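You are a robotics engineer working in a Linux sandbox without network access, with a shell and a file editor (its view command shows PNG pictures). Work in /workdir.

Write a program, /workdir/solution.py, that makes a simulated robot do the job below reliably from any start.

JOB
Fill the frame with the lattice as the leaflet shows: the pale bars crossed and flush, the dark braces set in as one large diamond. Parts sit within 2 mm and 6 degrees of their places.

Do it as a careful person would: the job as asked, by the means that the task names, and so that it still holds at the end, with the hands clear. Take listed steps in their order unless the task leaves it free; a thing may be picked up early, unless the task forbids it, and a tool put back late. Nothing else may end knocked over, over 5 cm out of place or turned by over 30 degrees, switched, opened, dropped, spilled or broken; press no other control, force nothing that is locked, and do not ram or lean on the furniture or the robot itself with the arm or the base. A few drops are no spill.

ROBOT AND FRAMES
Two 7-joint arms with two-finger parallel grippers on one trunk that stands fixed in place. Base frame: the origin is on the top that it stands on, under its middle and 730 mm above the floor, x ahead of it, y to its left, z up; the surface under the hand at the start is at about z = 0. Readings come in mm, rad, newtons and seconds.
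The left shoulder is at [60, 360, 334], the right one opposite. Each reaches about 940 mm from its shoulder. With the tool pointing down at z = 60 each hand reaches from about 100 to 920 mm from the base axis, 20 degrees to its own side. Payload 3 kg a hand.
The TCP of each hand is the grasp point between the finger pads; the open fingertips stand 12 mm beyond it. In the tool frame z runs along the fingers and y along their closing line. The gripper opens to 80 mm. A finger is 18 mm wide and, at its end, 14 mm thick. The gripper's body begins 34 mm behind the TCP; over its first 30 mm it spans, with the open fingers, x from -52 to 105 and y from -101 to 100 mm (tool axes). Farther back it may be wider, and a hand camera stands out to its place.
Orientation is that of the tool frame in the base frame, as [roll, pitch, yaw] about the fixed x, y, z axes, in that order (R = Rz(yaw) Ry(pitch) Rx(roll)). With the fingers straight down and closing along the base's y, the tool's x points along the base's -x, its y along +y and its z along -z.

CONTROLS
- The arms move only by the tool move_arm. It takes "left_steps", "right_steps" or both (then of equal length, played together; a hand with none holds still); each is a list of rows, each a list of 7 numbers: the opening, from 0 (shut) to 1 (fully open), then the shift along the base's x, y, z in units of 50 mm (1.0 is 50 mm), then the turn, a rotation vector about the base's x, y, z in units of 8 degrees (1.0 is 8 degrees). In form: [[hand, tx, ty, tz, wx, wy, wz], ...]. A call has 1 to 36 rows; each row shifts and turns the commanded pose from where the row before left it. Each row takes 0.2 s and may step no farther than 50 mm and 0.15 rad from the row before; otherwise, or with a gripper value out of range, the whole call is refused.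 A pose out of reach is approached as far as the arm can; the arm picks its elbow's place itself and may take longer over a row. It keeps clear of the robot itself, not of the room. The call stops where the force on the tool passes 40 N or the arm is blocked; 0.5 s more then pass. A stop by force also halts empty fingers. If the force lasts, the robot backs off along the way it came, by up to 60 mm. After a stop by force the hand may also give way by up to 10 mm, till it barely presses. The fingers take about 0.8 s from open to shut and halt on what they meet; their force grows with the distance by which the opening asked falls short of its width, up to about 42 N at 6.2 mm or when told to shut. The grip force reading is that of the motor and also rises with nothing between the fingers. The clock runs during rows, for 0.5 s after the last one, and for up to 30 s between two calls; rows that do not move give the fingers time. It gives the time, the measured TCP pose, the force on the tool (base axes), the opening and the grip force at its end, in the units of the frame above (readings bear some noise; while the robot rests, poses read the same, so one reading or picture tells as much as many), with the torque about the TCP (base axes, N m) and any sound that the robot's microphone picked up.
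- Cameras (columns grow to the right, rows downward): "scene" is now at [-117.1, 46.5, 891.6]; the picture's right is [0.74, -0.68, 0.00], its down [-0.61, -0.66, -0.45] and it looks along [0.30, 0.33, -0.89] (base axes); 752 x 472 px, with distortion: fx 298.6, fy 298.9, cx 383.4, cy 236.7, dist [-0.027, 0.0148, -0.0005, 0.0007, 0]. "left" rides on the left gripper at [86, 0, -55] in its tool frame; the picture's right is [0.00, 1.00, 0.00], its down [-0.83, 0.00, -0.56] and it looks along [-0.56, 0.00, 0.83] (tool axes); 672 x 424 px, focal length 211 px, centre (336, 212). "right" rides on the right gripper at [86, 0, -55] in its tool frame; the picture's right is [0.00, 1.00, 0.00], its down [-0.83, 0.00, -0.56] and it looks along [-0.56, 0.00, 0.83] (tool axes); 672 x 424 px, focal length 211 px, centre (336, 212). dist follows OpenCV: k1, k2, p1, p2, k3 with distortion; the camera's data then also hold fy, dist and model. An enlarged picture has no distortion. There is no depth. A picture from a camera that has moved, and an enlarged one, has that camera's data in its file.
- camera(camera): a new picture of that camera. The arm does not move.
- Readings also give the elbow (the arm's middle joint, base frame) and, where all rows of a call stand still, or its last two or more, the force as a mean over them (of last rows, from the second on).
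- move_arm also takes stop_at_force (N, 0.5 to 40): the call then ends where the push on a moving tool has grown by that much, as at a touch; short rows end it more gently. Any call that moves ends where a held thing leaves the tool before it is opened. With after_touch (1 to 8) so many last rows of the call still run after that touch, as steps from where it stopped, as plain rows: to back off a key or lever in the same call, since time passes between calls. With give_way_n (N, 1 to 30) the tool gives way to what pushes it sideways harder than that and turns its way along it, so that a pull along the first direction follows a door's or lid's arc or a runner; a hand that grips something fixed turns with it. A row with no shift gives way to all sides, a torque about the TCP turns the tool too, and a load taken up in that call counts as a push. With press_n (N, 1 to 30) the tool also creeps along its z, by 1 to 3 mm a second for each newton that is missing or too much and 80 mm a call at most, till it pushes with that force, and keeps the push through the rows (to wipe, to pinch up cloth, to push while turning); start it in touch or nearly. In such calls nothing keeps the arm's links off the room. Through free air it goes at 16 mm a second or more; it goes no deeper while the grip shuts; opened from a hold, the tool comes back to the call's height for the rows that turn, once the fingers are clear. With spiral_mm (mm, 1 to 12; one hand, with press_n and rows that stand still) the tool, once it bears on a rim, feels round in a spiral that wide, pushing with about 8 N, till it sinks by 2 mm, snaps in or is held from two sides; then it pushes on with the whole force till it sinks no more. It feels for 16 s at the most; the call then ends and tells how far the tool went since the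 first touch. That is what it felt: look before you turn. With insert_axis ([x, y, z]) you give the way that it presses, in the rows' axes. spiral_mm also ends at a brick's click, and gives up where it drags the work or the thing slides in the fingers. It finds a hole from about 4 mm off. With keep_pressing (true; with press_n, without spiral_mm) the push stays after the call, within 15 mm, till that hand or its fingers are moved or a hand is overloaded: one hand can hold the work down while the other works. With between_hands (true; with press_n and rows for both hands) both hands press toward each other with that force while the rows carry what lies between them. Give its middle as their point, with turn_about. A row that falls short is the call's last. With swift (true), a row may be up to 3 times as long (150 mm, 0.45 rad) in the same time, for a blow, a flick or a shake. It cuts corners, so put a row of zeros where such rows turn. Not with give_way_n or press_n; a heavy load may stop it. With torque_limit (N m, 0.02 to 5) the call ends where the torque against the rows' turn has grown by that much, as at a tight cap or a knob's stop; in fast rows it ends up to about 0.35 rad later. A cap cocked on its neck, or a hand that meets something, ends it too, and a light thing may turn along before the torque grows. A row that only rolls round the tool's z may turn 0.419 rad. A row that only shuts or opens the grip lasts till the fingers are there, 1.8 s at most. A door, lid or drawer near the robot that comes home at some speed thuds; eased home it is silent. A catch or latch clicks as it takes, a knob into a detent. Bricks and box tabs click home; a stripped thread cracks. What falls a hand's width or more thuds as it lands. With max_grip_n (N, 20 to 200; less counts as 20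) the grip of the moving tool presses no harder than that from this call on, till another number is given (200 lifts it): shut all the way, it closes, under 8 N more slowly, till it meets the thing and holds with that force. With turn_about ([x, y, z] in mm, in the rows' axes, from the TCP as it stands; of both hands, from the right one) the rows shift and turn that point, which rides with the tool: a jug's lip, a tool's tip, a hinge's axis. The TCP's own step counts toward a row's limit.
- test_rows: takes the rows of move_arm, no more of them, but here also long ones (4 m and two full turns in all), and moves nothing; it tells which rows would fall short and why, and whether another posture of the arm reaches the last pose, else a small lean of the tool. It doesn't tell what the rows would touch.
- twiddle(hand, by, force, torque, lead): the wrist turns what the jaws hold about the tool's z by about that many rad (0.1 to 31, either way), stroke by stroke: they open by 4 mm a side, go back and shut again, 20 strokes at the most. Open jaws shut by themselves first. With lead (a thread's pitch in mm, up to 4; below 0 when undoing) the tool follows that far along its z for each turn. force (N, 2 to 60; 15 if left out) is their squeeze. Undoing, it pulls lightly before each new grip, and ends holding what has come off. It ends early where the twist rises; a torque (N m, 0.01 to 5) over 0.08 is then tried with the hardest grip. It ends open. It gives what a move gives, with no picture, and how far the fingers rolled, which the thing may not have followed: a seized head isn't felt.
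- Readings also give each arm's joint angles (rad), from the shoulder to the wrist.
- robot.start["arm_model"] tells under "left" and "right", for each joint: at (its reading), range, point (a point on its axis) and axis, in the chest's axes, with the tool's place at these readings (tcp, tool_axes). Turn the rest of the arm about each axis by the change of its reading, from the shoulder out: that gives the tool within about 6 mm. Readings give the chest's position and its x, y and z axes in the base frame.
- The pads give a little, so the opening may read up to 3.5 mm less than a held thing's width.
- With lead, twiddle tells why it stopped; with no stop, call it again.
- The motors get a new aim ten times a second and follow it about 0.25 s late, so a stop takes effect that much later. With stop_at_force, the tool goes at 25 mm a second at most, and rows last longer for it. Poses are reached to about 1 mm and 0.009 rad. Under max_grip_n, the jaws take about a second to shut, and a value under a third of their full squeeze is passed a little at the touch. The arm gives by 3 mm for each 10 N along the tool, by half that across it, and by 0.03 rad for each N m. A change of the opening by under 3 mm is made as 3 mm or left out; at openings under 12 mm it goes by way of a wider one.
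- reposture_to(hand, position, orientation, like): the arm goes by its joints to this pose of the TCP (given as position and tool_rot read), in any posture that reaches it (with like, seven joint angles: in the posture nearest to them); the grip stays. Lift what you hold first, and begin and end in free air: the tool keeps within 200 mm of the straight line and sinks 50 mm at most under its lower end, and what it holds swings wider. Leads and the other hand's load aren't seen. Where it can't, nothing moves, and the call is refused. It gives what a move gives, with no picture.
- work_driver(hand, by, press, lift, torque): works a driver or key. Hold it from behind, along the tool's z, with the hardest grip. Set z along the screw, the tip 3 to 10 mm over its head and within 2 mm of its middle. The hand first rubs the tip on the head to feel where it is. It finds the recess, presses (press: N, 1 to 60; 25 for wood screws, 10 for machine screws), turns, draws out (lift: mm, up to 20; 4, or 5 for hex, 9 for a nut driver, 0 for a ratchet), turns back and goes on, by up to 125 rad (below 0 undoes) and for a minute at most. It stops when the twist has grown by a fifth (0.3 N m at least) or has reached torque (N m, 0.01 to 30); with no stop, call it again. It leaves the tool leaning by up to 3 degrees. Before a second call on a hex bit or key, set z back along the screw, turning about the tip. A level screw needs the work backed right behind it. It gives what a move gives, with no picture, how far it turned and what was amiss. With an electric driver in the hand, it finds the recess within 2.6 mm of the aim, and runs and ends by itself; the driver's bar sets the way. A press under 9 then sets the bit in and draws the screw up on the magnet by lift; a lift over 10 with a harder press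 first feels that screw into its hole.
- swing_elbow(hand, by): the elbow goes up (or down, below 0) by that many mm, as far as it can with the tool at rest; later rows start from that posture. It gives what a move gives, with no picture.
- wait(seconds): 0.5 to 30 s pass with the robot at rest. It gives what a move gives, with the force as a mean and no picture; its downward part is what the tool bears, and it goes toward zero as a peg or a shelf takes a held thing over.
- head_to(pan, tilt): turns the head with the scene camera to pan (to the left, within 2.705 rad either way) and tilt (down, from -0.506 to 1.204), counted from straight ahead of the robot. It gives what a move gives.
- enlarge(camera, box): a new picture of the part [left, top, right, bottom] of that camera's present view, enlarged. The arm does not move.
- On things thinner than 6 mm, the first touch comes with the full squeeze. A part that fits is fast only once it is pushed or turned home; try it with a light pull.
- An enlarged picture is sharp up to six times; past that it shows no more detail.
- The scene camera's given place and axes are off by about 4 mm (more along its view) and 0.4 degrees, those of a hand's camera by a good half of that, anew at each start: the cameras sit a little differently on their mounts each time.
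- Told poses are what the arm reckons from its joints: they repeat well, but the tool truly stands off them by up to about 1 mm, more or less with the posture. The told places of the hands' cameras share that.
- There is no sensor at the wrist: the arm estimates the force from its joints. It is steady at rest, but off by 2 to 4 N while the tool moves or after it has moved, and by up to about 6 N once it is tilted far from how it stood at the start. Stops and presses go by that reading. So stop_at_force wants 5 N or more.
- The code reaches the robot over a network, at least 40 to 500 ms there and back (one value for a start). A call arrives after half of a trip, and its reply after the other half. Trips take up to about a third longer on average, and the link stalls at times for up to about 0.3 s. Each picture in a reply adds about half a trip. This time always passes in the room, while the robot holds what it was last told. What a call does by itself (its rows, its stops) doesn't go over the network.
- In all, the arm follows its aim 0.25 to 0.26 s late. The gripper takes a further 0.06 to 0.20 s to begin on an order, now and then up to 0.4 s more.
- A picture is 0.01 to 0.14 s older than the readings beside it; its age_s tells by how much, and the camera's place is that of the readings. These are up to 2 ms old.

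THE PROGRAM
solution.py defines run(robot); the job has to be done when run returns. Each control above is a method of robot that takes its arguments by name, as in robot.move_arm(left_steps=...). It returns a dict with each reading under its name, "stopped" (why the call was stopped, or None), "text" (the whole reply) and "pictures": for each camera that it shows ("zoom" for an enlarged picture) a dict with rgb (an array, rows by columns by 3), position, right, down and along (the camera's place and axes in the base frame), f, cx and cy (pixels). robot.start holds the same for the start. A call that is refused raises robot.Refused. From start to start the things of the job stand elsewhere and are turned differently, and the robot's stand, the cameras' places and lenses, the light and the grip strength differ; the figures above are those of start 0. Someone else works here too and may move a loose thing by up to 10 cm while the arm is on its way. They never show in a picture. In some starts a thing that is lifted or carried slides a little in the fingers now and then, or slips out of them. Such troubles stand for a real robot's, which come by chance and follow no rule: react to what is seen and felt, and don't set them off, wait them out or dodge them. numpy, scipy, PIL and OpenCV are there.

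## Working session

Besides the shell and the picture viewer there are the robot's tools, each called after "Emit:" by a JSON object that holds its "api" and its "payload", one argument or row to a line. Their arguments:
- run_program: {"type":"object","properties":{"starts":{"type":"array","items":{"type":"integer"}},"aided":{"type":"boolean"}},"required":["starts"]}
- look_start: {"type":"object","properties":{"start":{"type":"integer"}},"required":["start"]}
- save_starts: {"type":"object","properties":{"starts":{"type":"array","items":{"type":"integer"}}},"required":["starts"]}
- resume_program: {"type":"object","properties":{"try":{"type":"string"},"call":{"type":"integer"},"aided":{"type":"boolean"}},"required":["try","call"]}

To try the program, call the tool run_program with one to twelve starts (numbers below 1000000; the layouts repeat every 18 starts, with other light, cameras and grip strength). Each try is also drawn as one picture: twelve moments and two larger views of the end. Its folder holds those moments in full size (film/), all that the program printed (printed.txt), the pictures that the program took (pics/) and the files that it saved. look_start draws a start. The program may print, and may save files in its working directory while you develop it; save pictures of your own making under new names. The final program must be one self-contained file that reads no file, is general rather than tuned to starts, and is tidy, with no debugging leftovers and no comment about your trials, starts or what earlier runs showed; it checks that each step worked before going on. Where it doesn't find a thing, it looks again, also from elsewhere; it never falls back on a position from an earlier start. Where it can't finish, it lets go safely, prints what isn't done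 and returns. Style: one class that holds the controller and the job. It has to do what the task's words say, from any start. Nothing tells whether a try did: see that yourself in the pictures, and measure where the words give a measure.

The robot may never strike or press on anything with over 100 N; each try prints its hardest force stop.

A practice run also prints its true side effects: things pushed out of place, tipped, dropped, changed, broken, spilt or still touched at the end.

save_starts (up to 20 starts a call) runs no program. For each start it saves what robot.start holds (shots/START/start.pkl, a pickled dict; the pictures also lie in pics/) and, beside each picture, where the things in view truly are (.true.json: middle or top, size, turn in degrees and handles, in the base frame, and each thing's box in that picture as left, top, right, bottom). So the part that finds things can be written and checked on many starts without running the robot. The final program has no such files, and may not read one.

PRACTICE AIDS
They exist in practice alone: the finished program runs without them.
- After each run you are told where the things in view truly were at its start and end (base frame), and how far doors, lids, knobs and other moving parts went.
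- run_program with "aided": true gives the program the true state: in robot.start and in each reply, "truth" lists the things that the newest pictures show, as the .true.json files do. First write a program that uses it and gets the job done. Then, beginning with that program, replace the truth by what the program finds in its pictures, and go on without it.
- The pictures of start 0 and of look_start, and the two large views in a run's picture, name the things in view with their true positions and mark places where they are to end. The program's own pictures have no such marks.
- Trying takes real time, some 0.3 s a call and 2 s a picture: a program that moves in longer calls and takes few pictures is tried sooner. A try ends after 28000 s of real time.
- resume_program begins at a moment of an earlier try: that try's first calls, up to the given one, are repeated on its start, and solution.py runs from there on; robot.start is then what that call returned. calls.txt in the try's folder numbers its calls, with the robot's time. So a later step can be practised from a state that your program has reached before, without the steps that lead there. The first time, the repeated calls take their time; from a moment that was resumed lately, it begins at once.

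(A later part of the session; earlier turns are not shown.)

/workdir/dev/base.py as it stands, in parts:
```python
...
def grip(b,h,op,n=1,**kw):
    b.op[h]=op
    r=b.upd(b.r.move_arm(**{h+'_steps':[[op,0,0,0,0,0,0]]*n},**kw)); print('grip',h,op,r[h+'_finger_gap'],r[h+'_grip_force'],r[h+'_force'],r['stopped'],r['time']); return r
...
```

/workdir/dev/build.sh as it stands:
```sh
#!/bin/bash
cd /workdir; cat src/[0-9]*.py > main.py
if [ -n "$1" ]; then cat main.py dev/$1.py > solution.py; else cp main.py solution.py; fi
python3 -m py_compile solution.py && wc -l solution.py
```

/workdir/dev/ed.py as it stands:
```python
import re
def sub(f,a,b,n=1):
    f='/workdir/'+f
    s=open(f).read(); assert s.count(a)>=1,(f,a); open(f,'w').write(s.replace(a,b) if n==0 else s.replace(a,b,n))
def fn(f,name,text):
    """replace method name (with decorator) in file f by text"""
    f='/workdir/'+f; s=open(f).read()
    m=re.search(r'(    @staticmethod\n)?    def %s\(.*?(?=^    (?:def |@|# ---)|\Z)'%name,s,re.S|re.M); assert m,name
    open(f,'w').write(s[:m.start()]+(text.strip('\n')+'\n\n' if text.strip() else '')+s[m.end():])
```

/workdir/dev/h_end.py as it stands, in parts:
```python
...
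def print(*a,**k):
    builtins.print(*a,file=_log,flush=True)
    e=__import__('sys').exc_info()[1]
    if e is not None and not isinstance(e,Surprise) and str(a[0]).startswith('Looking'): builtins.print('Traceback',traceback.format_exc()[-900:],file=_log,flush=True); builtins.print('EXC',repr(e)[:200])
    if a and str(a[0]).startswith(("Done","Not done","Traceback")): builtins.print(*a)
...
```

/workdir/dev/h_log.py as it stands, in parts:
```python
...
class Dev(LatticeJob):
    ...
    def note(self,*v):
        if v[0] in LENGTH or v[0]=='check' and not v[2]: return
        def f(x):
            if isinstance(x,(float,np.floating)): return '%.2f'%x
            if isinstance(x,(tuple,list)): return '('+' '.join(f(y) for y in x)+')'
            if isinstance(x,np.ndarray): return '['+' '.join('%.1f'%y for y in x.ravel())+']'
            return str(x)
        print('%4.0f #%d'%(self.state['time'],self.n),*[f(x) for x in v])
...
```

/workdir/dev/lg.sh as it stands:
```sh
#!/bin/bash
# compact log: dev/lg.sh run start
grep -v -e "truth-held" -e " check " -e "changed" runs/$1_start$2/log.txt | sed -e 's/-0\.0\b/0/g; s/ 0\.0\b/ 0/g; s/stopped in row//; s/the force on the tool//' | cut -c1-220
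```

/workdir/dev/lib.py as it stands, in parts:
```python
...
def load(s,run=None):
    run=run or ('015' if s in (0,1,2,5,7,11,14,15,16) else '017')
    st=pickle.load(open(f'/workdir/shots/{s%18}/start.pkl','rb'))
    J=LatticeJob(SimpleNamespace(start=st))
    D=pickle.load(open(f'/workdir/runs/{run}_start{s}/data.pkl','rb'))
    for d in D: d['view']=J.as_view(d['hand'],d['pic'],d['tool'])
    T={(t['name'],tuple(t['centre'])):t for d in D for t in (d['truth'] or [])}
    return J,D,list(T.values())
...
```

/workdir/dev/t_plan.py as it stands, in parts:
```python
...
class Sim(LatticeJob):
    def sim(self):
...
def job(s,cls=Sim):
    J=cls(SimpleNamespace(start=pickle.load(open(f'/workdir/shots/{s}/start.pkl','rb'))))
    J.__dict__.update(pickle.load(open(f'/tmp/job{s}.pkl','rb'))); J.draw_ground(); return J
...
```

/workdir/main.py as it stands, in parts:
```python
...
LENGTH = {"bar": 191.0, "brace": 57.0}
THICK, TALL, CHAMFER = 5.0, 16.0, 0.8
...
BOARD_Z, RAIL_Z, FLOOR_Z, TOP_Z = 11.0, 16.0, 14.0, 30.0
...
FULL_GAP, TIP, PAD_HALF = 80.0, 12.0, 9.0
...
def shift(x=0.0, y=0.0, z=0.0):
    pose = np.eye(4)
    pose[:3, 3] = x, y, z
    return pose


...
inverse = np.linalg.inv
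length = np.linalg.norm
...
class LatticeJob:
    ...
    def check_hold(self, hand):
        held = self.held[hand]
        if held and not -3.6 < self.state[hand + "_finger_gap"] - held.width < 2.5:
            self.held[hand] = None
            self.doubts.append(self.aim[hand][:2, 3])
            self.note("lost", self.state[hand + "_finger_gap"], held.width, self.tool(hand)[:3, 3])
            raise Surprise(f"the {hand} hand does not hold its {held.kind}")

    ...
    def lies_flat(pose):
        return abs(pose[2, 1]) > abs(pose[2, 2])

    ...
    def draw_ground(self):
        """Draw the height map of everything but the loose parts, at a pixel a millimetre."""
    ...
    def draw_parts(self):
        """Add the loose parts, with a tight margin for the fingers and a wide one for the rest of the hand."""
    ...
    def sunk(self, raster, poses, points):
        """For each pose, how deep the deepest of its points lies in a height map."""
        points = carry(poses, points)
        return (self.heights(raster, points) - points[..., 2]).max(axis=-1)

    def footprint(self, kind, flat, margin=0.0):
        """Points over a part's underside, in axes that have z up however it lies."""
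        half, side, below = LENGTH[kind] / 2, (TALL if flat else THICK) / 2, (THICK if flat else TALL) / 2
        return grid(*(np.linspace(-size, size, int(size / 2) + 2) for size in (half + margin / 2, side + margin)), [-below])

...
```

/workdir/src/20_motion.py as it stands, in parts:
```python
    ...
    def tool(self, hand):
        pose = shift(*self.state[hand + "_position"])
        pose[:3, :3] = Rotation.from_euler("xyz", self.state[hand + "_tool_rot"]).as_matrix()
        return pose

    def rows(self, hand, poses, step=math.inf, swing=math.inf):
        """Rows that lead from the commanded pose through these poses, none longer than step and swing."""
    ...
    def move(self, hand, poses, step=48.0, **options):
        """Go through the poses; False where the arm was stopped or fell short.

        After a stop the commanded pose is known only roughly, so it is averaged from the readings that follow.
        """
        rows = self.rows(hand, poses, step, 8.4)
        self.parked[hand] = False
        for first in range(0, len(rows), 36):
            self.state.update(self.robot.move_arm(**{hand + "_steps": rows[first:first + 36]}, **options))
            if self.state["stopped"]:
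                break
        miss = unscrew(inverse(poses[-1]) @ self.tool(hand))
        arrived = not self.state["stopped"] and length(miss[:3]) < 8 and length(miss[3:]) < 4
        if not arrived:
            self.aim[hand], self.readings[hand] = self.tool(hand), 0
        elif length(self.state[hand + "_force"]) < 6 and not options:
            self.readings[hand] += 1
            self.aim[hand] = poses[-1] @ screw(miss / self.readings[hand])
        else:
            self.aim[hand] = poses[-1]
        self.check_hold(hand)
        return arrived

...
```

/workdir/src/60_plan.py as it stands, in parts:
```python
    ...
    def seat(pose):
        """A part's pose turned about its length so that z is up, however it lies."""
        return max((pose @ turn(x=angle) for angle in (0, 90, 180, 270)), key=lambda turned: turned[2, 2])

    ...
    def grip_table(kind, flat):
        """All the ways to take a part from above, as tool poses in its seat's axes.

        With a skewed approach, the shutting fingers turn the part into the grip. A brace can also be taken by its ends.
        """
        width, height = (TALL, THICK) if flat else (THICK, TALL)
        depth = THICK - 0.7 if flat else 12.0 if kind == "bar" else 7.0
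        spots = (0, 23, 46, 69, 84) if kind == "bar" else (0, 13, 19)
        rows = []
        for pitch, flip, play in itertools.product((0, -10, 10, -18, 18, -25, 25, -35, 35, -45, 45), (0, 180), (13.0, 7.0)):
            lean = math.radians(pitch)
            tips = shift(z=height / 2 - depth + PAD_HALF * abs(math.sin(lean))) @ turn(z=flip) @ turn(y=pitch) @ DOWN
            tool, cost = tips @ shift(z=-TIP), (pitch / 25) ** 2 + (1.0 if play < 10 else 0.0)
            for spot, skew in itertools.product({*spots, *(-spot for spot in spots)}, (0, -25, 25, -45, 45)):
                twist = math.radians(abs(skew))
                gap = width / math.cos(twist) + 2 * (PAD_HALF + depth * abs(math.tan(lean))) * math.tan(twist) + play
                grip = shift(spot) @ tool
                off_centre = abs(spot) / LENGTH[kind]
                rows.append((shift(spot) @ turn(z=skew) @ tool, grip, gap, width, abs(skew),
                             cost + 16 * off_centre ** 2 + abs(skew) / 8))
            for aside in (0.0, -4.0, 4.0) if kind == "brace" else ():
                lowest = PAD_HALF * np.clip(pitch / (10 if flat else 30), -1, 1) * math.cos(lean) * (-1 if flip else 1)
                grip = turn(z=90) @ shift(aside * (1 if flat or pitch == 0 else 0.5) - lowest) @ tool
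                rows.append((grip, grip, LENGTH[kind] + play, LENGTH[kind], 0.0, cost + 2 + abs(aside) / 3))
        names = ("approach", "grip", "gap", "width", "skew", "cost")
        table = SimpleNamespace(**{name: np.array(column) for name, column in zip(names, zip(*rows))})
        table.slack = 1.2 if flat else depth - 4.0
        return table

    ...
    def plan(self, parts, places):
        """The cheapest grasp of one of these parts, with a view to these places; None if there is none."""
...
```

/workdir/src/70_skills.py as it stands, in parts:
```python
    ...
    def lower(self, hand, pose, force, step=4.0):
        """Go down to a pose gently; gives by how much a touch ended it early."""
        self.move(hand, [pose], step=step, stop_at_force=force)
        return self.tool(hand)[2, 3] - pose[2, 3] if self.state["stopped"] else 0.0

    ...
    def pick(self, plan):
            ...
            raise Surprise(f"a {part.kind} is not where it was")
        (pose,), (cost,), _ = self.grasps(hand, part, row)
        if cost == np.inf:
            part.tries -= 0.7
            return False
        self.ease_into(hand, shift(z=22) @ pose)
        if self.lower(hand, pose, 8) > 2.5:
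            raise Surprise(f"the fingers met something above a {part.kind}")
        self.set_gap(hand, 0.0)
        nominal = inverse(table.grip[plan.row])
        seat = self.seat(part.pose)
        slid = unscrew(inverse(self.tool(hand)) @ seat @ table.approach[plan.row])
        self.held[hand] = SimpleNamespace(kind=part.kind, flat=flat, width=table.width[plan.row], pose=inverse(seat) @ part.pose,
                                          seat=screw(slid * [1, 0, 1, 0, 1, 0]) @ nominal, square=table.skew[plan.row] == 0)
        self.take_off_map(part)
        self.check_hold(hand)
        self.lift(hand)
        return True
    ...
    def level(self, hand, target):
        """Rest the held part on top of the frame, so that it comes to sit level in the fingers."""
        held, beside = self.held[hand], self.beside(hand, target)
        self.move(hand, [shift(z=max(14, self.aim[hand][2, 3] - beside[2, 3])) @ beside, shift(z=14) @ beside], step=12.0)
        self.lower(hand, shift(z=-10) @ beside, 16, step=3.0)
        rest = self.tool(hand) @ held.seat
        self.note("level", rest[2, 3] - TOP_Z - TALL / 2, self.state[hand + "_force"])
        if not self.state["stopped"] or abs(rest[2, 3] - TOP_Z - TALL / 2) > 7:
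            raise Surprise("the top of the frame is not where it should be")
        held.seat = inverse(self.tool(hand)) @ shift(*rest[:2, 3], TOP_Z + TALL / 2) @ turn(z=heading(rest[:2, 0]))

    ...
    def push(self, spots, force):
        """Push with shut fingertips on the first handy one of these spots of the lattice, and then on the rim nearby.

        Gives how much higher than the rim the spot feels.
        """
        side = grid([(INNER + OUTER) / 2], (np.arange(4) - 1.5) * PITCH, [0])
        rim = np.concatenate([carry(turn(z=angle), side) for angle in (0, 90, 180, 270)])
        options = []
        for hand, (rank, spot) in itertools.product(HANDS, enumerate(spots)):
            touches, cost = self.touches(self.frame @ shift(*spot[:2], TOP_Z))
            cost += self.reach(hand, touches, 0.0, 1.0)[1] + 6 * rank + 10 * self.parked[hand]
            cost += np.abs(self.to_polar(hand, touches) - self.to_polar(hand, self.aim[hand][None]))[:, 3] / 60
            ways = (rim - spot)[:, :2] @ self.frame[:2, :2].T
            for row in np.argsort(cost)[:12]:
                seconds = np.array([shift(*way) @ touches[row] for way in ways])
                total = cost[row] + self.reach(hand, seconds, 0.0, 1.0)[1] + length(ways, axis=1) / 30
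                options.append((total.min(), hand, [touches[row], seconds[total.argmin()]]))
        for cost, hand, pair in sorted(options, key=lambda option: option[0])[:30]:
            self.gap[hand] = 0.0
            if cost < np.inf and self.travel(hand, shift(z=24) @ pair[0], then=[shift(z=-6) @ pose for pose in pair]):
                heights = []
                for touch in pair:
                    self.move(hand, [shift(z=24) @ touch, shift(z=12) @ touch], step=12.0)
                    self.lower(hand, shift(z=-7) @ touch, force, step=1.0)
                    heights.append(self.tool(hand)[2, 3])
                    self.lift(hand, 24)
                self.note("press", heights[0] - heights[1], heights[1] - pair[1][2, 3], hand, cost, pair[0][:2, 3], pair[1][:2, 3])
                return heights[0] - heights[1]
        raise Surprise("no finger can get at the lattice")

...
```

```bash
cd /workdir && nproc && cat > /tmp/e1.py <<'EOF'
exec(open('/workdir/dev/ed.py').read())
F='src/70_skills.py'; P='src/60_plan.py'; M='src/20_motion.py'
sub(P,'''                rows.append((grip, grip, LENGTH[kind] + play, LENGTH[kind], 0.0, cost + 2 + abs(aside) / 3))
''','''                corner_on_pad = (TALL / 2 - CHAMFER + aside * np.sign(lowest)) * abs(math.tan(lean)) < 1.6
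                if corner_on_pad or not flat:
                    rows.append((grip, grip, LENGTH[kind] + play, LENGTH[kind], 0.0, cost + 2 + abs(aside) / 3))
''')
sub(P,'''With a skewed approach, the shutting fingers turn the part into the grip. A brace can also be taken by its ends.
''','''With a skewed approach, the shutting fingers turn the part into the grip. A brace can also be taken by its ends,
        but a flat one only so that a corner of each point lies well on a pad.
''')
fn(M,'set_gap','''
    def set_gap(self, hand, gap, force=200):
        self.gap[hand] = gap
        self.state.update(self.robot.move_arm(**{hand + "_steps": [[gap / FULL_GAP] + [0.0] * 6] * 2}, max_grip_n=force))
''')
sub(F,'''        self.set_gap(hand, 0.0)
        nominal''','''        self.set_gap(hand, 0.0, 20 if table.width[plan.row] > TALL else 200)
        nominal''')
sub(M,'''        if not arrived:
            self.aim[hand], self.readings[hand] = self.tool(hand), 0
        elif length(self.state[hand + "_force"]) < 6 and not options:
''','''        pressing = length(self.state[hand + "_force"]) > 6
        if self.state["stopped"] or not (arrived or pressing):
            self.aim[hand], self.readings[hand] = self.tool(hand), 0
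        elif not pressing and not options:
''')
sub(F,'self.lower(hand, shift(z=-10) @ beside, 16, step=3.0)','self.lower(hand, shift(z=-16) @ beside, 16, step=3.0)')
sub(F,'''        if not self.state["stopped"] or abs(rest[2, 3] - TOP_Z - TALL / 2) > 7:''','''        if abs(rest[2, 3] - TOP_Z - TALL / 2) > 7:''')
sub(F,'self.lower(hand, shift(z=-7) @ touch, force','self.lower(hand, shift(z=-11) @ touch, force')
EOF
python3 /tmp/e1.py && dev/build.sh h_log && cat > dev/t_mix.py <<'EOF'
# planner on mixed layouts: parts of layout a, on the bench of layout b (frame and leaflet), jittered
import os; os.environ['OMP_NUM_THREADS']=os.environ['OPENBLAS_NUM_THREADS']='1'
exec(open('/workdir/dev/t_plan.py').read().split("if __name__")[0])
cv2.setNumThreads(1)
def mixed(k,cls=Sim):
    rng=np.random.default_rng(k); a,b,c=rng.integers(18,size=3); J=job(b,cls); parts=[]
    for src,kind in ((a,'bar'),(c,'brace')):
        A=pickle.load(open(f'/tmp/job{src}.pkl','rb'))
        parts+=[SimpleNamespace(kind=kind,tries=0,pose=J.frame@inverse(A['frame'])@p.pose) for p in A['parts'] if p.kind==kind]
    J.parts=[]; J.draw_ground()
    for p in parts:
        for _ in range(200):
            flat=J.lies_flat(p.pose)
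            if J.sunk(J.solid,J.seat(p.pose),J.footprint(p.kind,flat)*[1,.5,1])<6 and J.sunk(J.wide,J.seat(p.pose),J.footprint(p.kind,flat))<60: break
            p.pose=shift(*rng.normal(0,8,2))@p.pose
        J.parts.append(p); J.draw_parts()
    return J,(a,b,c)
if __name__=='__main__':
  for k in range(int(sys.argv[1]),int(sys.argv[2])):
    J,abc=mixed(k); t0=time.time(); f=J.frame[:2,3].round(); r=J.sim(); print(k,*abc,f,'%.0fs'%(time.time()-t0),'LEFT' if not all(p.done for p in J.places) else '',r,flush=True)
EOF
(OMP_NUM_THREADS=1 python3 dev/t_plan.py > /tmp/plan.txt 2>&1 &) ; (python3 dev/t_mix.py 0 60 > /tmp/mix0.txt 2>&1 &) ; sleep 400; cut -c1-420 /tmp/plan.txt | grep -e DRAG -e NOPLAN -e NOSPOT -e Error; wc -l /tmp/plan.txt /tmp/mix0.txt
```

```text
2
1575 solution.py
2 14s r2 r24[301,126 s-84 p0 k0 r0]>(167,159) r1 DRAG(right [-21. -21.  -7.] at [182. 274.  19.] 1s) rF49[162,328 s-69 p25 k0 r0]>HO>(167,-55) l1 | l1 l1 l2 | r1 r1 r1 r1 | r1 l1 l3 r23[490,-114 end p0 k0 r0]>(443,-149) r1 |
9 16s l2 l4 DRAG(left [-21.  21.   4.] at [182. 595.  19.] 3s) lF47[164,541 s23 p25 k0 r0]>HO>(345,0) r2 | l1 l2 l2 | l1 l2 r2 r2 | l1 r2 l3 l22[489,229 end p0 k0 r0]>(418,99) r2 |
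13 18s l3 l21[242,621 s0 p10 k0 r0]>(296,0) r3 lF47[130,575 s23 p25 k0 r0]>HO>(346,-24) r4 | l2 l2 l2 | l2 l3 r3 r3 | l2 r2 l3 DRAG(left [   0. -110.    0.] at [483. 370.  19.] 1s) DRAG(left [   0. -110.    0.] at [484. 291.  19.] 1s) DRAG(left [-11. -11.  25.] at [483. 203.  18.] 1s) lF68[475,205 end p10 k0 r0]>(418,193) lF47[418,200 s13 p25 k0 r0]>HO>(363,0) r2 |
  18 /tmp/plan.txt
   6 /tmp/mix0.txt
  24 total
```

```bash
cd /workdir && cat dev/h_log.py > dev/h_drop.py && cat >> dev/h_drop.py <<'EOF'

class Drop(Dev):
    left=4; rng=None; carrying=False
    def travel(self,*a,**k):
        self.carrying=True
        try: return super().travel(*a,**k)
        finally: self.carrying=False
    def move(self,hand,poses,*a,**k):
        if self.held[hand] and self.carrying and self.left and len(poses)>3:
            if self.rng is None: self.rng=np.random.default_rng(int(abs(self.frame[0,3]*1e5)))
            if self.rng.random()<0.25:
                low=[i for i,p in enumerate(poses) if p[2,3]<170 and i>0]
                if low:
                    i=low[int(self.rng.integers(len(low)))] if self.rng.random()<.6 else low[-1-int(self.rng.integers(min(3,len(low))))]
                    super().move(hand,poses[:i+1]); self.left-=1
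                    self.note('DROP',self.held[hand].kind,(inverse(self.frame)@self.tool(hand)@self.held[hand].seat)[:3,3])
                    self.set_gap(hand,self.held[hand].width+15); self.set_gap(hand,0.0); self.check_hold(hand)
        return super().move(hand,poses,*a,**k)
    def survey(self):
        self.seen={}
        super().survey()
        for t in self.seen.values():
            c=np.array(t['centre']); kind='bar' if 'bar' in t['name'] else 'brace'
            known=[p.pose for p in self.parts if p.kind==kind]+[self.frame@p.pose for p in self.places if p.done and p.kind==kind]
            d=min([length(p[:3,3]-c) for p in known],default=999)
            if d>3.5: self.note('  MISSED',kind,(inverse(self.frame)@np.r_[c,1])[:3],t['yaw'],t['tilt'],d)
    def photo(self,*a,**k):
        r=super().photo(*a,**k)
        if hasattr(self,'seen'): self.seen.update({(t['name'],tuple(np.round(np.array(t['centre'])/2))):t for t in self.truth if t['name'] in('notched bar','pointed brace')})
        return r
def run(robot):
    try: Drop(robot).run()
    except Exception: print(traceback.format_exc())
EOF
dev/build.sh h_drop
```

```text
1608 solution.py
```

Emit:
{"api": "run_program", "payload": {
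  "starts": [20,22,24,26,29,31,34,35],
  "aided": true
}}

```text
start 20: the program ran to its end; ended at 1779 s after 1036 calls; force stops 1, the hardest at 40 N; side effects: none; picture: runs/027_start20/film.png
truly, at the start (base frame, mm): notched bar middle [301.0, 127.0, 19.0], turned -179.0 degrees; notched bar middle [178.0, 344.0, 3.0], turned -83.0 degrees; notched bar middle [250.0, 179.0, 19.0], turned -174.0 degrees; notched bar middle [376.0, 270.0, 19.0], turned -90.0 degrees; notched bar middle [418.0, 270.0, 19.0], turned -90.0 degrees; notched bar middle [460.0, 270.0, 19.0], turned -90.0 degrees; pointed brace middle [405.0, -252.0, 19.0], turned 161.0 degrees; pointed brace middle [346.0, -151.0, 19.0], turned 178.0 degrees; pointed brace middle [429.0, -145.0, 19.0], turned -151.0 degrees; pointed brace middle [491.0, -116.0, 19.0], turned -64.0 degrees; pointed brace middle [228.0, -368.0, 19.0], turned -167.0 degrees; pointed brace middle [394.0, -373.0, 19.0], turned -23.0 degrees; pointed brace middle [227.0, -216.0, 19.0], turned 119.0 degrees; pointed brace middle [487.0, -385.0, 19.0], turned 14.0 degrees; lattice panel leaflet middle [633.0, -19.0, 133.0], turned -92.0 degrees; split spindle middle [316.0, -585.0, 82.0], turned 10.0 degrees
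truly, at the end (base frame, mm): notched bar middle [343.0, 0.0, 22.0], turned 90.0 degrees; notched bar middle [297.0, 0.0, 22.0], turned 90.0 degrees; notched bar middle [389.0, 0.0, 22.0], turned -90.0 degrees; notched bar middle [343.0, 0.0, 22.0], turned 0.0 degrees; notched bar middle [343.0, -46.0, 22.0], turned 0.0 degrees; notched bar middle [343.0, 46.0, 22.0], turned 180.0 degrees; pointed brace middle [320.0, 69.0, 22.0], turned -135.0 degrees; pointed brace middle [412.0, 23.0, 22.0], turned -45.0 degrees; pointed brace middle [366.0, -69.0, 22.0], turned -135.0 degrees; pointed brace middle [412.0, -24.0, 22.0], turned -135.0 degrees; pointed brace middle [319.0, -69.0, 22.0], turned -45.0 degrees; pointed brace middle [366.0, 69.0, 22.0], turned 135.0 degrees; pointed brace middle [273.0, -23.0, 22.0], turned 135.0 degrees; pointed brace middle [274.0, 23.0, 22.0], turned 45.0 degrees
Done.

start 22: the program ran to its end; ended at 1206 s after 732 calls; force stops 1, the hardest at 40 N; side effects: none; picture: runs/027_start22/film.png
truly, at the start (base frame, mm): notched bar middle [188.0, 99.0, 17.0], turned 138.0 degrees; notched bar middle [292.0, 170.0, 19.0], turned -90.0 degrees; notched bar middle [334.0, 170.0, 19.0], turned -90.0 degrees; notched bar middle [376.0, 170.0, 19.0], turned -90.0 degrees; notched bar middle [418.0, 170.0, 19.0], turned -90.0 degrees; notched bar middle [460.0, 170.0, 19.0], turned -90.0 degrees; pointed brace middle [191.0, -49.0, 8.0], turned -86.0 degrees; pointed brace middle [493.0, -301.0, 19.0], turned -67.0 degrees; pointed brace middle [334.0, -265.0, 19.0], turned 112.0 degrees; pointed brace middle [425.0, -248.0, 19.0], turned -88.0 degrees; pointed brace middle [464.0, -481.0, 19.0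], turned 24.0 degrees; pointed brace middle [201.0, -361.0, 19.0], turned 137.0 degrees; pointed brace middle [499.0, -433.0, 19.0], turned -166.0 degrees; pointed brace middle [299.0, -348.0, 19.0], turned 117.0 degrees; lattice panel leaflet middle [644.0, -103.0, 133.0], turned -92.0 degrees; lattice frame middle [343.0, -100.0, 20.0], turned -90.0 degrees
truly, at the end (base frame, mm): notched bar middle [389.0, -100.0, 22.0], turned 90.0 degrees; notched bar middle [297.0, -100.0, 22.0], turned -90.0 degrees; notched bar middle [343.0, -100.0, 22.0], turned -90.0 degrees; notched bar middle [343.0, -146.0, 22.0], turned 0.0 degrees; notched bar middle [343.0, -100.0, 22.0], turned 0.0 degrees; notched bar middle [343.0, -54.0, 22.0], turned 0.0 degrees; pointed brace middle [413.0, -123.0, 22.0], turned -135.0 degrees; pointed brace middle [366.0, -169.0, 22.0], turned 45.0 degrees; pointed brace middle [274.0, -77.0, 22.0], turned 45.0 degrees; pointed brace middle [320.0, -31.0, 22.0], turned -135.0 degrees; pointed brace middle [413.0, -77.0, 22.0], turned 135.0 degrees; pointed brace middle [320.0, -170.0, 22.0], turned 135.0 degrees; pointed brace middle [366.0, -31.0, 22.0], turned -45.0 degrees; pointed brace middle [274.0, -123.0, 22.0], turned 135.0 degrees
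Done.

start 24: the program ran to its end; ended at 1318 s after 711 calls; force stops 0; side effects: none; picture: runs/027_start24/film.png
truly, at the start (base frame, mm): notched bar middle [212.0, 192.0, 19.0], turned 114.0 degrees; notched bar middle [292.0, 170.0, 19.0], turned -90.0 degrees; notched bar middle [506.0, 212.0, 19.0], turned -100.0 degrees; notched bar middle [376.0, 170.0, 19.0], turned -90.0 degrees; notched bar middle [418.0, 170.0, 19.0], turned -90.0 degrees; notched bar middle [460.0, 170.0, 19.0], turned -90.0 degrees; pointed brace middle [275.0, -233.0, 19.0], turned 169.0 degrees; pointed brace middle [403.0, -254.0, 19.0], turned -172.0 degrees; pointed brace middle [497.0, -190.0, 19.0], turned -26.0 degrees; pointed brace middle [470.0, -314.0, 19.0], turned 59.0 degrees; pointed brace middle [190.0, -220.0, 8.0], turned 103.0 degrees; pointed brace middle [203.0, -313.0, 19.0], turned 59.0 degrees; pointed brace middle [261.0, -285.0, 19.0], turned -176.0 degrees; pointed brace middle [363.0, -501.0, 16.0], turned 81.0 degrees; lattice panel leaflet middle [644.0, -171.0, 133.0], turned -91.0 degrees; lattice frame middle [343.0, -100.0, 20.0], turned -90.0 degrees
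truly, at the end (base frame, mm): notched bar middle [389.0, -100.0, 22.0], turned 90.0 degrees; notched bar middle [343.0, -100.0, 22.0], turned -90.0 degrees; notched bar middle [296.0, -99.0, 22.0], turned -90.0 degrees; notched bar middle [343.0, -146.0, 22.0], turned 0.0 degrees; notched bar middle [343.0, -100.0, 22.0], turned 0.0 degrees; notched bar middle [343.0, -54.0, 22.0], turned 0.0 degrees; pointed brace middle [274.0, -76.0, 22.0], turned 45.0 degrees; pointed brace middle [320.0, -30.0, 22.0], turned -135.0 degrees; pointed brace middle [366.0, -30.0, 22.0], turned 135.0 degrees; pointed brace middle [365.0, -169.0, 22.0], turned -135.0 degrees; pointed brace middle [319.0, -169.0, 22.0], turned 135.0 degrees; pointed brace middle [413.0, -123.0, 22.0], turned 45.0 degrees; pointed brace middle [274.0, -122.0, 22.0], turned -45.0 degrees; pointed brace middle [412.0, -77.0, 22.0], turned -45.0 degrees
Done.

start 26: the program ran to its end; ended at 1445 s after 824 calls; force stops 1, the hardest at 40 N; side effects: none; picture: runs/027_start26/film.png
truly, at the start (base frame, mm): notched bar middle [196.0, 231.0, 18.0], turned -127.0 degrees; notched bar middle [292.0, 270.0, 19.0], turned -90.0 degrees; notched bar middle [334.0, 270.0, 19.0], turned -90.0 degrees; notched bar middle [376.0, 270.0, 19.0], turned -90.0 degrees; notched bar middle [418.0, 270.0, 19.0], turned -90.0 degrees; notched bar middle [460.0, 270.0, 19.0], turned -90.0 degrees; pointed brace middle [281.0, -276.0, 19.0], turned 176.0 degrees; pointed brace middle [376.0, -166.0, 19.0], turned 167.0 degrees; pointed brace middle [486.0, -181.0, 19.0], turned -40.0 degrees; pointed brace middle [524.0, -89.0, 3.0], turned 98.0 degrees; pointed brace middle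 [250.0, -150.0, 19.0], turned 162.0 degrees; pointed brace middle [321.0, -387.0, 19.0], turned -73.0 degrees; pointed brace middle [209.0, -261.0, 19.0], turned 104.0 degrees; pointed brace middle [358.0, -371.0, 19.0], turned 101.0 degrees; lattice panel leaflet middle [651.0, 10.0, 133.0], turned -90.0 degrees; lattice frame middle [343.0, 0.0, 20.0], turned -90.0 degrees
truly, at the end (base frame, mm): notched bar middle [389.0, 0.0, 22.0], turned -90.0 degrees; notched bar middle [343.0, 0.0, 22.0], turned -90.0 degrees; notched bar middle [297.0, 0.0, 22.0], turned -90.0 degrees; notched bar middle [343.0, -47.0, 22.0], turned 0.0 degrees; notched bar middle [343.0, 0.0, 22.0], turned 0.0 degrees; notched bar middle [343.0, 46.0, 22.0], turned 180.0 degrees; pointed brace middle [412.0, 23.0, 22.0], turned -45.0 degrees; pointed brace middle [320.0, 69.0, 22.0], turned -135.0 degrees; pointed brace middle [273.0, 23.0, 22.0], turned -135.0 degrees; pointed brace middle [411.0, -23.0, 22.0], turned -135.0 degrees; pointed brace middle [366.0, 69.0, 22.0], turned -45.0 degrees; pointed brace middle [273.0, -23.0, 22.0], turned 135.0 degrees; pointed brace middle [320.0, -70.0, 22.0], turned -45.0 degrees; pointed brace middle [366.0, -70.0, 22.0], turned -135.0 degrees
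Done.

start 29: the program ran to its end; ended at 3559 s after 1539 calls; force stops 14, the hardest at 40 N; side effects: none; picture: runs/027_start29/film.png
truly, at the start (base frame, mm): notched bar middle [186.0, 294.0, 10.0], turned 73.0 degrees; notched bar middle [292.0, 270.0, 19.0], turned -90.0 degrees; notched bar middle [334.0, 270.0, 19.0], turned -90.0 degrees; notched bar middle [376.0, 270.0, 19.0], turned -90.0 degrees; notched bar middle [418.0, 270.0, 19.0], turned -90.0 degrees; notched bar middle [460.0, 270.0, 19.0], turned -90.0 degrees; pointed brace middle [323.0, -403.0, 15.0], turned 95.0 degrees; pointed brace middle [369.0, -152.0, 19.0], turned -169.0 degrees; pointed brace middle [525.0, -200.0, 3.0], turned 96.0 degrees; pointed brace middle [503.0, -68.0, 19.0], turned 70.0 degrees; pointed brace middle [407.0, -386.0, 19.0], turned 5.0 degrees; pointed brace middle [247.0, -388.0, 19.0], turned 41.0 degrees; pointed brace middle [268.0, -168.0, 19.0], turned -121.0 degrees; pointed brace middle [302.0, -247.0, 19.0], turned -155.0 degrees; lattice panel leaflet middle [640.0, 0.0, 133.0], turned -90.0 degrees; lattice frame middle [343.0, 0.0, 20.0], turned -90.0 degrees
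truly, at the end (base frame, mm): notched bar middle [390.0, -15.0, 24.0], turned -89.0 degrees; notched bar middle [343.0, -16.0, 24.0], turned -89.0 degrees; notched bar middle [297.0, -16.0, 24.0], turned -89.0 degrees; notched bar middle [344.0, 42.0, 39.0], turned 1.0 degrees; notched bar middle [344.0, -62.0, 25.0], turned 1.0 degrees; notched bar middle [343.0, -16.0, 24.0], turned 1.0 degrees; pointed brace middle [323.0, -403.0, 15.0], turned 95.0 degrees; pointed brace middle [368.0, -163.0, 13.0], turned -172.0 degrees; pointed brace middle [525.0, -200.0, 3.0], turned 96.0 degrees; pointed brace middle [503.0, -68.0, 19.0], turned 70.0 degrees; pointed brace middle [408.0, -415.0, 3.0], turned 2.0 degrees; pointed brace middle [247.0, -388.0, 19.0], turned 41.0 degrees; pointed brace middle [268.0, -168.0, 19.0], turned -121.0 degrees; pointed brace middle [302.0, -247.0, 19.0], turned -155.0 degrees
Not done: 1 bars and 8 braces are not in.

start 31: the program ran to its end; ended at 1586 s after 795 calls; force stops 1, the hardest at 40 N; side effects: none; picture: runs/027_start31/film.png
truly, at the start (base frame, mm): notched bar middle [284.0, 620.0, 19.0], turned -90.0 degrees; notched bar middle [326.0, 620.0, 19.0], turned -90.0 degrees; notched bar middle [368.0, 620.0, 19.0], turned -90.0 degrees; notched bar middle [410.0, 620.0, 19.0], turned -90.0 degrees; pointed brace middle [429.0, 67.0, 19.0], turned -45.0 degrees; pointed brace middle [482.0, 367.0, 3.0], turned -107.0 degrees; pointed brace middle [445.0, 176.0, 19.0], turned 23.0 degrees; pointed brace middle [308.0, 212.0, 19.0], turned 164.0 degrees; pointed brace middle [151.0, 12.0, 19.0], turned -146.0 degrees; pointed brace middle [185.0, 116.0, 19.0], turned 176.0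 degrees; pointed brace middle [166.0, 79.0, 19.0], turned 148.0 degrees; pointed brace middle [288.0, 80.0, 19.0], turned 143.0 degrees; lattice panel leaflet middle [593.0, 377.0, 133.0], turned -89.0 degrees; lattice frame middle [293.0, 350.0, 20.0], turned -90.0 degrees; lattice panel parts board middle [305.0, 350.0, 8.0], turned -90.0 degrees
truly, at the end (base frame, mm): notched bar middle [248.0, 350.0, 22.0], turned 90.0 degrees; notched bar middle [294.0, 350.0, 22.0], turned 90.0 degrees; notched bar middle [340.0, 350.0, 22.0], turned -90.0 degrees; notched bar middle [294.0, 304.0, 22.0], turned -180.0 degrees; notched bar middle [294.0, 350.0, 22.0], turned -180.0 degrees; notched bar middle [293.0, 397.0, 22.0], turned -180.0 degrees; pointed brace middle [317.0, 281.0, 22.0], turned 45.0 degrees; pointed brace middle [225.0, 327.0, 22.0], turned 135.0 degrees; pointed brace middle [363.0, 327.0, 22.0], turned 45.0 degrees; pointed brace middle [317.0, 420.0, 22.0], turned 135.0 degrees; pointed brace middle [224.0, 373.0, 22.0], turned -135.0 degrees; pointed brace middle [271.0, 281.0, 22.0], turned 136.0 degrees; pointed brace middle [270.0, 420.0, 22.0], turned -135.0 degrees; pointed brace middle [363.0, 373.0, 22.0], turned 135.0 degrees
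Done.

start 34: the program ran to its end; ended at 1778 s after 1008 calls; force stops 1, the hardest at 40 N; side effects: none; picture: runs/027_start34/film.png
truly, at the start (base frame, mm): notched bar middle [250.0, 470.0, 19.0], turned -90.0 degrees; notched bar middle [177.0, 470.0, 9.0], turned 69.0 degrees; notched bar middle [334.0, 470.0, 19.0], turned -90.0 degrees; notched bar middle [376.0, 470.0, 19.0], turned -90.0 degrees; notched bar middle [418.0, 470.0, 19.0], turned -90.0 degrees; notched bar middle [460.0, 470.0, 19.0], turned -90.0 degrees; pointed brace middle [189.0, 174.0, 3.0], turned -84.0 degrees; pointed brace middle [323.0, 42.0, 19.0], turned -47.0 degrees; pointed brace middle [482.0, 142.0, 19.0], turned -87.0 degrees; pointed brace middle [403.0, 67.0, 19.0], turned 14.0 degrees; pointed brace middle [403.0, -182.0, 19.0], turned 18.0 degrees; pointed brace middle [308.0, -208.0, 3.0], turned 17.0 degrees; pointed brace middle [226.0, -68.0, 19.0], turned 85.0 degrees; pointed brace middle [469.0, -167.0, 19.0], turned -95.0 degrees; lattice panel leaflet middle [637.0, 178.0, 133.0], turned -87.0 degrees; lattice frame middle [343.0, 200.0, 20.0], turned -90.0 degrees
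truly, at the end (base frame, mm): notched bar middle [344.0, 201.0, 22.0], turned -90.0 degrees; notched bar middle [297.0, 201.0, 22.0], turned -90.0 degrees; notched bar middle [390.0, 201.0, 22.0], turned -90.0 degrees; notched bar middle [343.0, 247.0, 22.0], turned -180.0 degrees; notched bar middle [343.0, 201.0, 22.0], turned -180.0 degrees; notched bar middle [343.0, 154.0, 22.0], turned -180.0 degrees; pointed brace middle [321.0, 131.0, 22.0], turned -44.0 degrees; pointed brace middle [413.0, 224.0, 22.0], turned -45.0 degrees; pointed brace middle [413.0, 177.0, 22.0], turned -135.0 degrees; pointed brace middle [320.0, 270.0, 22.0], turned 45.0 degrees; pointed brace middle [274.0, 224.0, 22.0], turned -135.0 degrees; pointed brace middle [274.0, 178.0, 22.0], turned 135.0 degrees; pointed brace middle [366.0, 270.0, 22.0], turned 135.0 degrees; pointed brace middle [366.0, 131.0, 22.0], turned 45.0 degrees
Done.

start 35: the program ran to its end; ended at 1240 s after 721 calls; force stops 0; side effects: none; picture: runs/027_start35/film.png
truly, at the start (base frame, mm): notched bar middle [183.0, 645.0, 11.0], turned 58.0 degrees; notched bar middle [292.0, 620.0, 19.0], turned -90.0 degrees; notched bar middle [334.0, 620.0, 19.0], turned -90.0 degrees; notched bar middle [376.0, 620.0, 19.0], turned -90.0 degrees; notched bar middle [418.0, 620.0, 19.0], turned -90.0 degrees; notched bar middle [460.0, 620.0, 19.0], turned -90.0 degrees; pointed brace middle [402.0, 57.0, 19.0], turned -3.0 degrees; pointed brace middle [498.0, 321.0, 19.0], turned -148.0 degrees; pointed brace middle [496.0, 378.0, 19.0], turned -28.0 degrees; pointed brace middle [461.0, 165.0, 19.0], turned -74.0 degrees; pointed brace middle [357.0, -45.0, 17.0],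 turned -87.0 degrees; pointed brace middle [181.0, 231.0, 8.0], turned 145.0 degrees; pointed brace middle [435.0, 0.0, 19.0], turned -22.0 degrees; pointed brace middle [189.0, 30.0, 16.0], turned 5.0 degrees; lattice panel leaflet middle [651.0, 335.0, 133.0], turned -90.0 degrees; lattice frame middle [343.0, 350.0, 20.0], turned -90.0 degrees
truly, at the end (base frame, mm): notched bar middle [298.0, 346.0, 24.0], turned 91.0 degrees; notched bar middle [344.0, 347.0, 24.0], turned -89.0 degrees; notched bar middle [390.0, 347.0, 24.0], turned -89.0 degrees; notched bar middle [345.0, 300.0, 25.0], turned -179.0 degrees; notched bar middle [344.0, 347.0, 24.0], turned -179.0 degrees; notched bar middle [343.0, 393.0, 23.0], turned -179.0 degrees; pointed brace middle [414.0, 325.0, 25.0], turned 46.0 degrees; pointed brace middle [366.0, 416.0, 22.0], turned 135.0 degrees; pointed brace middle [413.0, 371.0, 23.0], turned -44.0 degrees; pointed brace middle [320.0, 416.0, 22.0], turned 46.0 degrees; pointed brace middle [368.0, 278.0, 26.0], turned -134.0 degrees; pointed brace middle [275.0, 323.0, 25.0], turned -44.0 degrees; pointed brace middle [274.0, 369.0, 23.0], turned -134.0 degrees; pointed brace middle [322.0, 277.0, 26.0], turned -44.0 degrees
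Done.
```

```bash
cd /workdir; dev/lg.sh 027 35 | grep -v -e " look " -e " level " | awk '$1>=380 || /Looking/' | cut -c1-125 | head -60
```

```text
Looking again: the left hand does not hold its bar.
Looking again: the left hand does not hold its bar.
 398 #44 DROP bar [-44.1 -201.0 109.9]
 401 #44 lost 0.00 16.00 [307.4 158.3 117.3]
Looking again: the left hand does not hold its bar.
 441 #54 survey (4 8) [344.4 349.8 0 0 0 -0.2]
 441 #54 plan (left bar [311.3 164.6 18.4 32.6 107.4 104.2] 1170 46.36)
 494 #55 hand_over left right
 502 #55 DROP bar [-93.5 -416.4 57.8]
 504 #55 lost 0.00 5.00 [299.1 -65.1 70.1]
Looking again: the right hand does not hold its bar.
 543 #65 survey (4 8) [344.4 349.8 0 0 0 -0.2]
 543 #65 plan (right bar [249.9 -65.3 8.0 0 0 2.7] 305 2.69)
 588 #67 measure [-0.9 0.3 -0.1 0.1 -0.1 0.4] [-0.6 0.1 0 0 0 0.2] 0.82 1.00
 593 #67 insert 0.33 [-0.9 -0.2 -0.2 0 0 -0.1] (-0.80 1.70 1.30)
 611 #67 press 0.20 -0.10 right 3.95 [297.8 279.3] [274.6 252.0]
 628 #67 press -0.10 0.31 right 8.17 [298.4 425.5] [275.4 452.9]
 628 #67 plan (left bar [376.5 620.7 19.0 127.1 127.4 0] 305 1.69)
 656 #69 measure [-0.5 0.6 0 0 0.2 -0.1] [-1.1 0 0 0 0 -0.2] 0.81 0.76
 661 #69 insert 0.46 [-0.2 0 -0.4 -0.1 -0.2 0.1] (0.70 1.80 1.00)
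 679 #69 press -0.10 -0.29 left 6.56 [271.7 303.8] [272.8 252.0]
 694 #69 press -0.10 0.02 left 2.53 [408.3 301.5] [435.5 278.3]
 694 #69 plan (left bar [418.3 620.4 19.0 127.1 127.4 0] 305 1.83)
 713 #71 measure [-0.6 0.6 0.1 0 0.2 -0.2] [-2.5 -0.2 0 0 0 -0.2] 0.82 0.73
 718 #71 insert 3.97 [-1.0 0.2 -3.9 0.1 0.2 -0.1] (0.80 1.30 1.20)
 724 #72 measure [-0.4 0.4 -0.2 0.1 0.2 -0.1] [0.4 0.3 0.1 0 0 0.2] 0.78 0.79
 729 #72 insert 0.67 [0 -0.3 -0.7 -0.3 -0.2 0] (-1.80 1.50 3.90)
 748 #72 press -0.40 -0.09 left 8.11 [271.9 350.0] [319.1 251.9]
 763 #72 press 0.10 -0.18 left 2.62 [408.5 347.8] [435.7 324.5]
 763 #72 plan (left bar [460.4 620.2 19.0 127.1 127.5 0] 305 1.93)
 781 #74 measure [-0.5 0.8 0.1 0 0.1 -0.1] [-1.1 0.1 0 0 0 -0.1] 0.83 0.78
 786 #74 insert 0.34 [-0.2 -0.3 -0.3 0 -0.1 0] (2.30 1.10 3.60)
 805 #74 press -0.20 -0.09 left 6.81 [272.2 395.8] [273.7 447.6]
 820 #74 press -0.20 0.02 left 2.68 [408.4 395.8] [435.7 372.5]
 820 #74 plan (left brace [496.4 378.0 19.0 0 0 152.0] 280 1.18)
 839 #76 measure [-0.4 1.7 0.2 -0.2 0 -0.1] [0.1 -0.7 0 0.1 0 -0.2] 0.61 1.00
 843 #76 insert 0.06 [-0.2 0.6 -0.1 -0.1 -0.1 -0.1] (-0.40 1.40 -0.30)
 860 #76 press 0.00 -0.18 left 2.38 [409.1 377.4] [437.7 377.3]
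 860 #76 plan (left brace [498.7 320.7 19.0 0 0 30.8] 224 1.64)
 879 #78 measure [-0.7 1.1 -0.3 0 0 -0.1] [-0.6 0.6 0 0 0 -0.2] 0.59 1.00
 883 #78 insert -1.01 [-0.1 0.3 1.0 -0.4 0 0.1] (-0.50 0.90 0.70)
 900 #78 press 0.10 -0.28 left 3.42 [363.0 423.9] [363.1 452.5]
 900 #78 plan (left brace [460.7 164.8 19.0 0 0 106.1] 504 2.11)
 919 #80 measure [-0.4 0.8 -0.6 -0.1 -0.1 -0.1] [-0.4 0 0 0 0 -0.1] 0.54 0.99
 923 #80 insert 0.20 [-0.1 0.3 -0.3 -0.1 0.2 -0.2] (-0.30 0.80 2.50)
 940 #80 press -0.20 0.01 left 4.32 [318.1 415.8] [318.2 444.4]
 940 #80 plan (right brace [434.9 0.3 19.0 0 0 158.4] 0 2.83)
 968 #82 measure [-0.5 1.2 0 0.1 -0.1 0.4] [0.3 -0.7 0 0 0 0.2] 0.72 1.00
 972 #82 insert -0.12 [0.6 -0.3 0.1 -0.3 -0.3 -0.5] (-1.40 -1.40 1.00)
 990 #82 press 0.30 0.10 right 5.19 [275.1 373.2] [246.5 373.3]
 990 #82 plan (left brace [401.5 56.7 19.0 0 0 177.6] 280 1.23)
1018 #84 measure [-0.9 1.5 0.1 0.1 0 -0.1] [-0.4 -0.1 0 -0.1 0 -0.1] 0.68 0.99
1022 #84 insert 0.17 [-0.5 0.2 -0.3 -0.1 -0.2 0] (-1.20 1.80 1.40)
1039 #84 press 0.00 -0.08 left 2.39 [408.8 321.6] [437.5 321.5]
1039 #84 plan (left brace [357.1 -44.6 16.9 17.4 -18.2 91.9] 168 1.76)
1058 #86 measure [-0.3 1.5 0 0 0 -0.1] [0.9 0 0 0 0 0] 0.77 0.83
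1062 #86 insert 0.10 [0.1 0.1 -0.1 -0.3 0.1 0.1] (-0.40 -0.80 2.50)
1079 #86 press -0.20 0.12 left 3.32 [362.4 275.5] [362.3 246.9]
1079 #86 plan (right brace [188.3 29.8 14.3 0.9 -18.7 4.4] 56 2.24)
1105 #88 measure [-1.2 0.9 0 0.1 0 0.5] [0.2 0 0 0 0 0] 0.85 1.00
```

```bash
cd /workdir && dev/lg.sh 027 29 | grep -v -e " look " | awk '$1>=330 || /Looking/' | cut -c1-125 | head -64
```

```text
Looking again: the right hand does not hold its bar.
 355 #32 survey (4 8) [343.2 1.3 0 0 0 0]
 355 #32 plan None
 392 #32 drag 0.35 [1.9 1.5 0.3] (3.60 2.10 7.20)
 471 #42 survey (4 8) [343.2 1.3 0 0 0 0]
 471 #42 plan (right bar [160.3 276.6 2.2 -68.3 -70.8 70.8] 910 47.56)
 508 #43    stop right None [30.9 186.2 -162.9] (0.00 -0.40 0.10)
 535 #43 hand_over right right
 556 #43 set_down right [443.2 -423.7 2.5]
 556 #43 plan (right bar [443.2 -423.7 2.5 0 -127.3 127.3] 1170 46.32)
Looking again: a bar is not where it was.
 617 #54 survey (4 8) [343.2 1.3 0 0 0 0]
 617 #54 plan (right bar [444.5 -429.3 2.8 90.0 2.8 2.8] 1080 46.32)
 682 #55 hand_over right left
 704 #55 set_down left [168.2 -48.7 8.0]
 704 #55 plan (left bar [168.2 -48.7 8.0 0 0 90.0] 125 1.29)
 719 #56 DROP bar [-27.1 -30.3 62.8]
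 722 #56 lost 0.00 5.00 [315.4 -6.3 70.0]
Looking again: the left hand does not hold its bar.
 768 #66 survey (4 8) [343.2 1.3 0 0 0 0]
 768 #66 plan (right bar [315.7 -30.5 31.4 -4.7 4.7 89.9] 190 1.66)
 804 #67 level -0.76 (0.60 -0.40 1.60)
 806 #68 measure [-0.4 0 0.2 0.1 0 0.3] [0.4 0.7 0 -0.1 0 -0.1] 0.91 0.99
 813 #68 insert 0.50 [-0.5 -0.2 -0.4 0.2 0.1 -0.2] (-0.20 -1.10 -0.20)
 836 #68 press 0.10 -0.30 right 2.24 [389.5 -69.4] [412.6 -96.7]
 855 #68 press -0.20 -0.10 right 2.75 [389.5 72.0] [366.4 99.3]
 855 #68 plan (left bar [460.7 270.1 19.0 -127.2 -127.3 0] 125 1.24)
 887 #69 level 0.12 (-1.10 -0.10 -0.80)
 889 #70 measure [1.0 -1.3 -0.1 0 0.2 0.5] [0.1 0 0 0 0 0] 0.60 0.83
 895 #70 insert 7.15 [1.0 0.2 -7.2 -0.3 -0.5 -0.1] (-2.70 -0.40 2.60)
 902 #70 level -13.12 (-2.20 3.10 6.40)
Looking again: the top of the frame is not where it should be.
 906 #70 DROP bar [13.0 72.0 65.9]
 910 #70 lost 0.00 5.00 [379.7 73.0 73.4]
 957 #80 survey (3 8) [344.7 -4.5 0 0 0 0.4]
 957 #80   MISSED bar [45.2 -8.9 24.0] -90.00 1 9.15
 957 #80   MISSED bar [-0.8 -8.5 24.0] -90.00 1 8.78
 957 #80   MISSED bar [-47.8 -9.1 24.0] -89.00 1 9.49
 957 #80 plan (left bar [355.8 73.0 38.1 -180.0 -0.3 0] 125 1.23)
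1018 #81 level 1.68 (-0.80 1.10 2.00)
1020 #82 measure [-0.6 -10.3 2.5 -0.4 0 0.5] [-0.5 0.2 0 0 0 0.1] 0.66 0.78
1026 #82 insert -0.05 [-0.3 -0.2 0.1 -0.3 0.2 0.2] (-2.30 1.00 1.60)
1047 #82 press -0.60 3.40 left 2.26 [274.0 -5.0] [246.9 -28.4]
1065 #82 press 0.50 2.30 left 2.54 [415.4 -3.9] [442.5 19.4]
1065 #82 plan (left bar [418.8 270.0 19.0 127.2 127.4 0] 125 1.52)
1088 #83 level 3.27 (-2.00 -1.60 2.30)
1090 #84 measure [-0.9 -10.7 3.3 -0.5 0.1 0.5] [-0.5 0.2 0 0 0 0.1] 0.51 0.75
1096 #84 insert 1.49 [-0.3 -0.6 -1.5 -0.3 -0.3 -0.1] (-3.10 0.60 6.30)
1117 #84 press 0.60 3.40 left 2.27 [274.4 -51.3] [246.9 -28.4]
1135 #84 press 0.60 3.50 left 2.71 [415.7 -50.2] [442.9 -26.8]
1135 #84 plan (left bar [376.8 269.9 19.0 127.1 127.4 0] 485 2.81)
1153 #85 DROP bar [-0.4 45.8 66.7]
1156 #85 lost 0.00 5.00 [323.2 41.2 76.3]
Looking again: the left hand does not hold its bar.
1203 #95 survey (1 8) [344.3 -15.9 0 0 0 0.7]
1203 #95   MISSED bar [0.4 57.9 39.0] 1.00 179 60.39
1203 #95   MISSED brace [-26.3 -386.8 15.0] 95.00 16 4.23
1203 #95 plan None
1254 #95 drag -0.15 [-0.2 -1.0 -0.9] (-1.20 -1.30 0.70)
1298 #105 survey (1 8) [344.3 -15.9 0 0 0 0.7]
1298 #105   MISSED bar [0.4 57.9 39.0] 1.00 179 60.39
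1298 #105   MISSED brace [-26.3 -386.8 15.0] 95.00 16 4.19
1298 #105 plan None
1350 #105    stop left row 11 (left hand): F passed its l [-2.2 6.3 2.0] (-3.20 3.50 -2.10)
```

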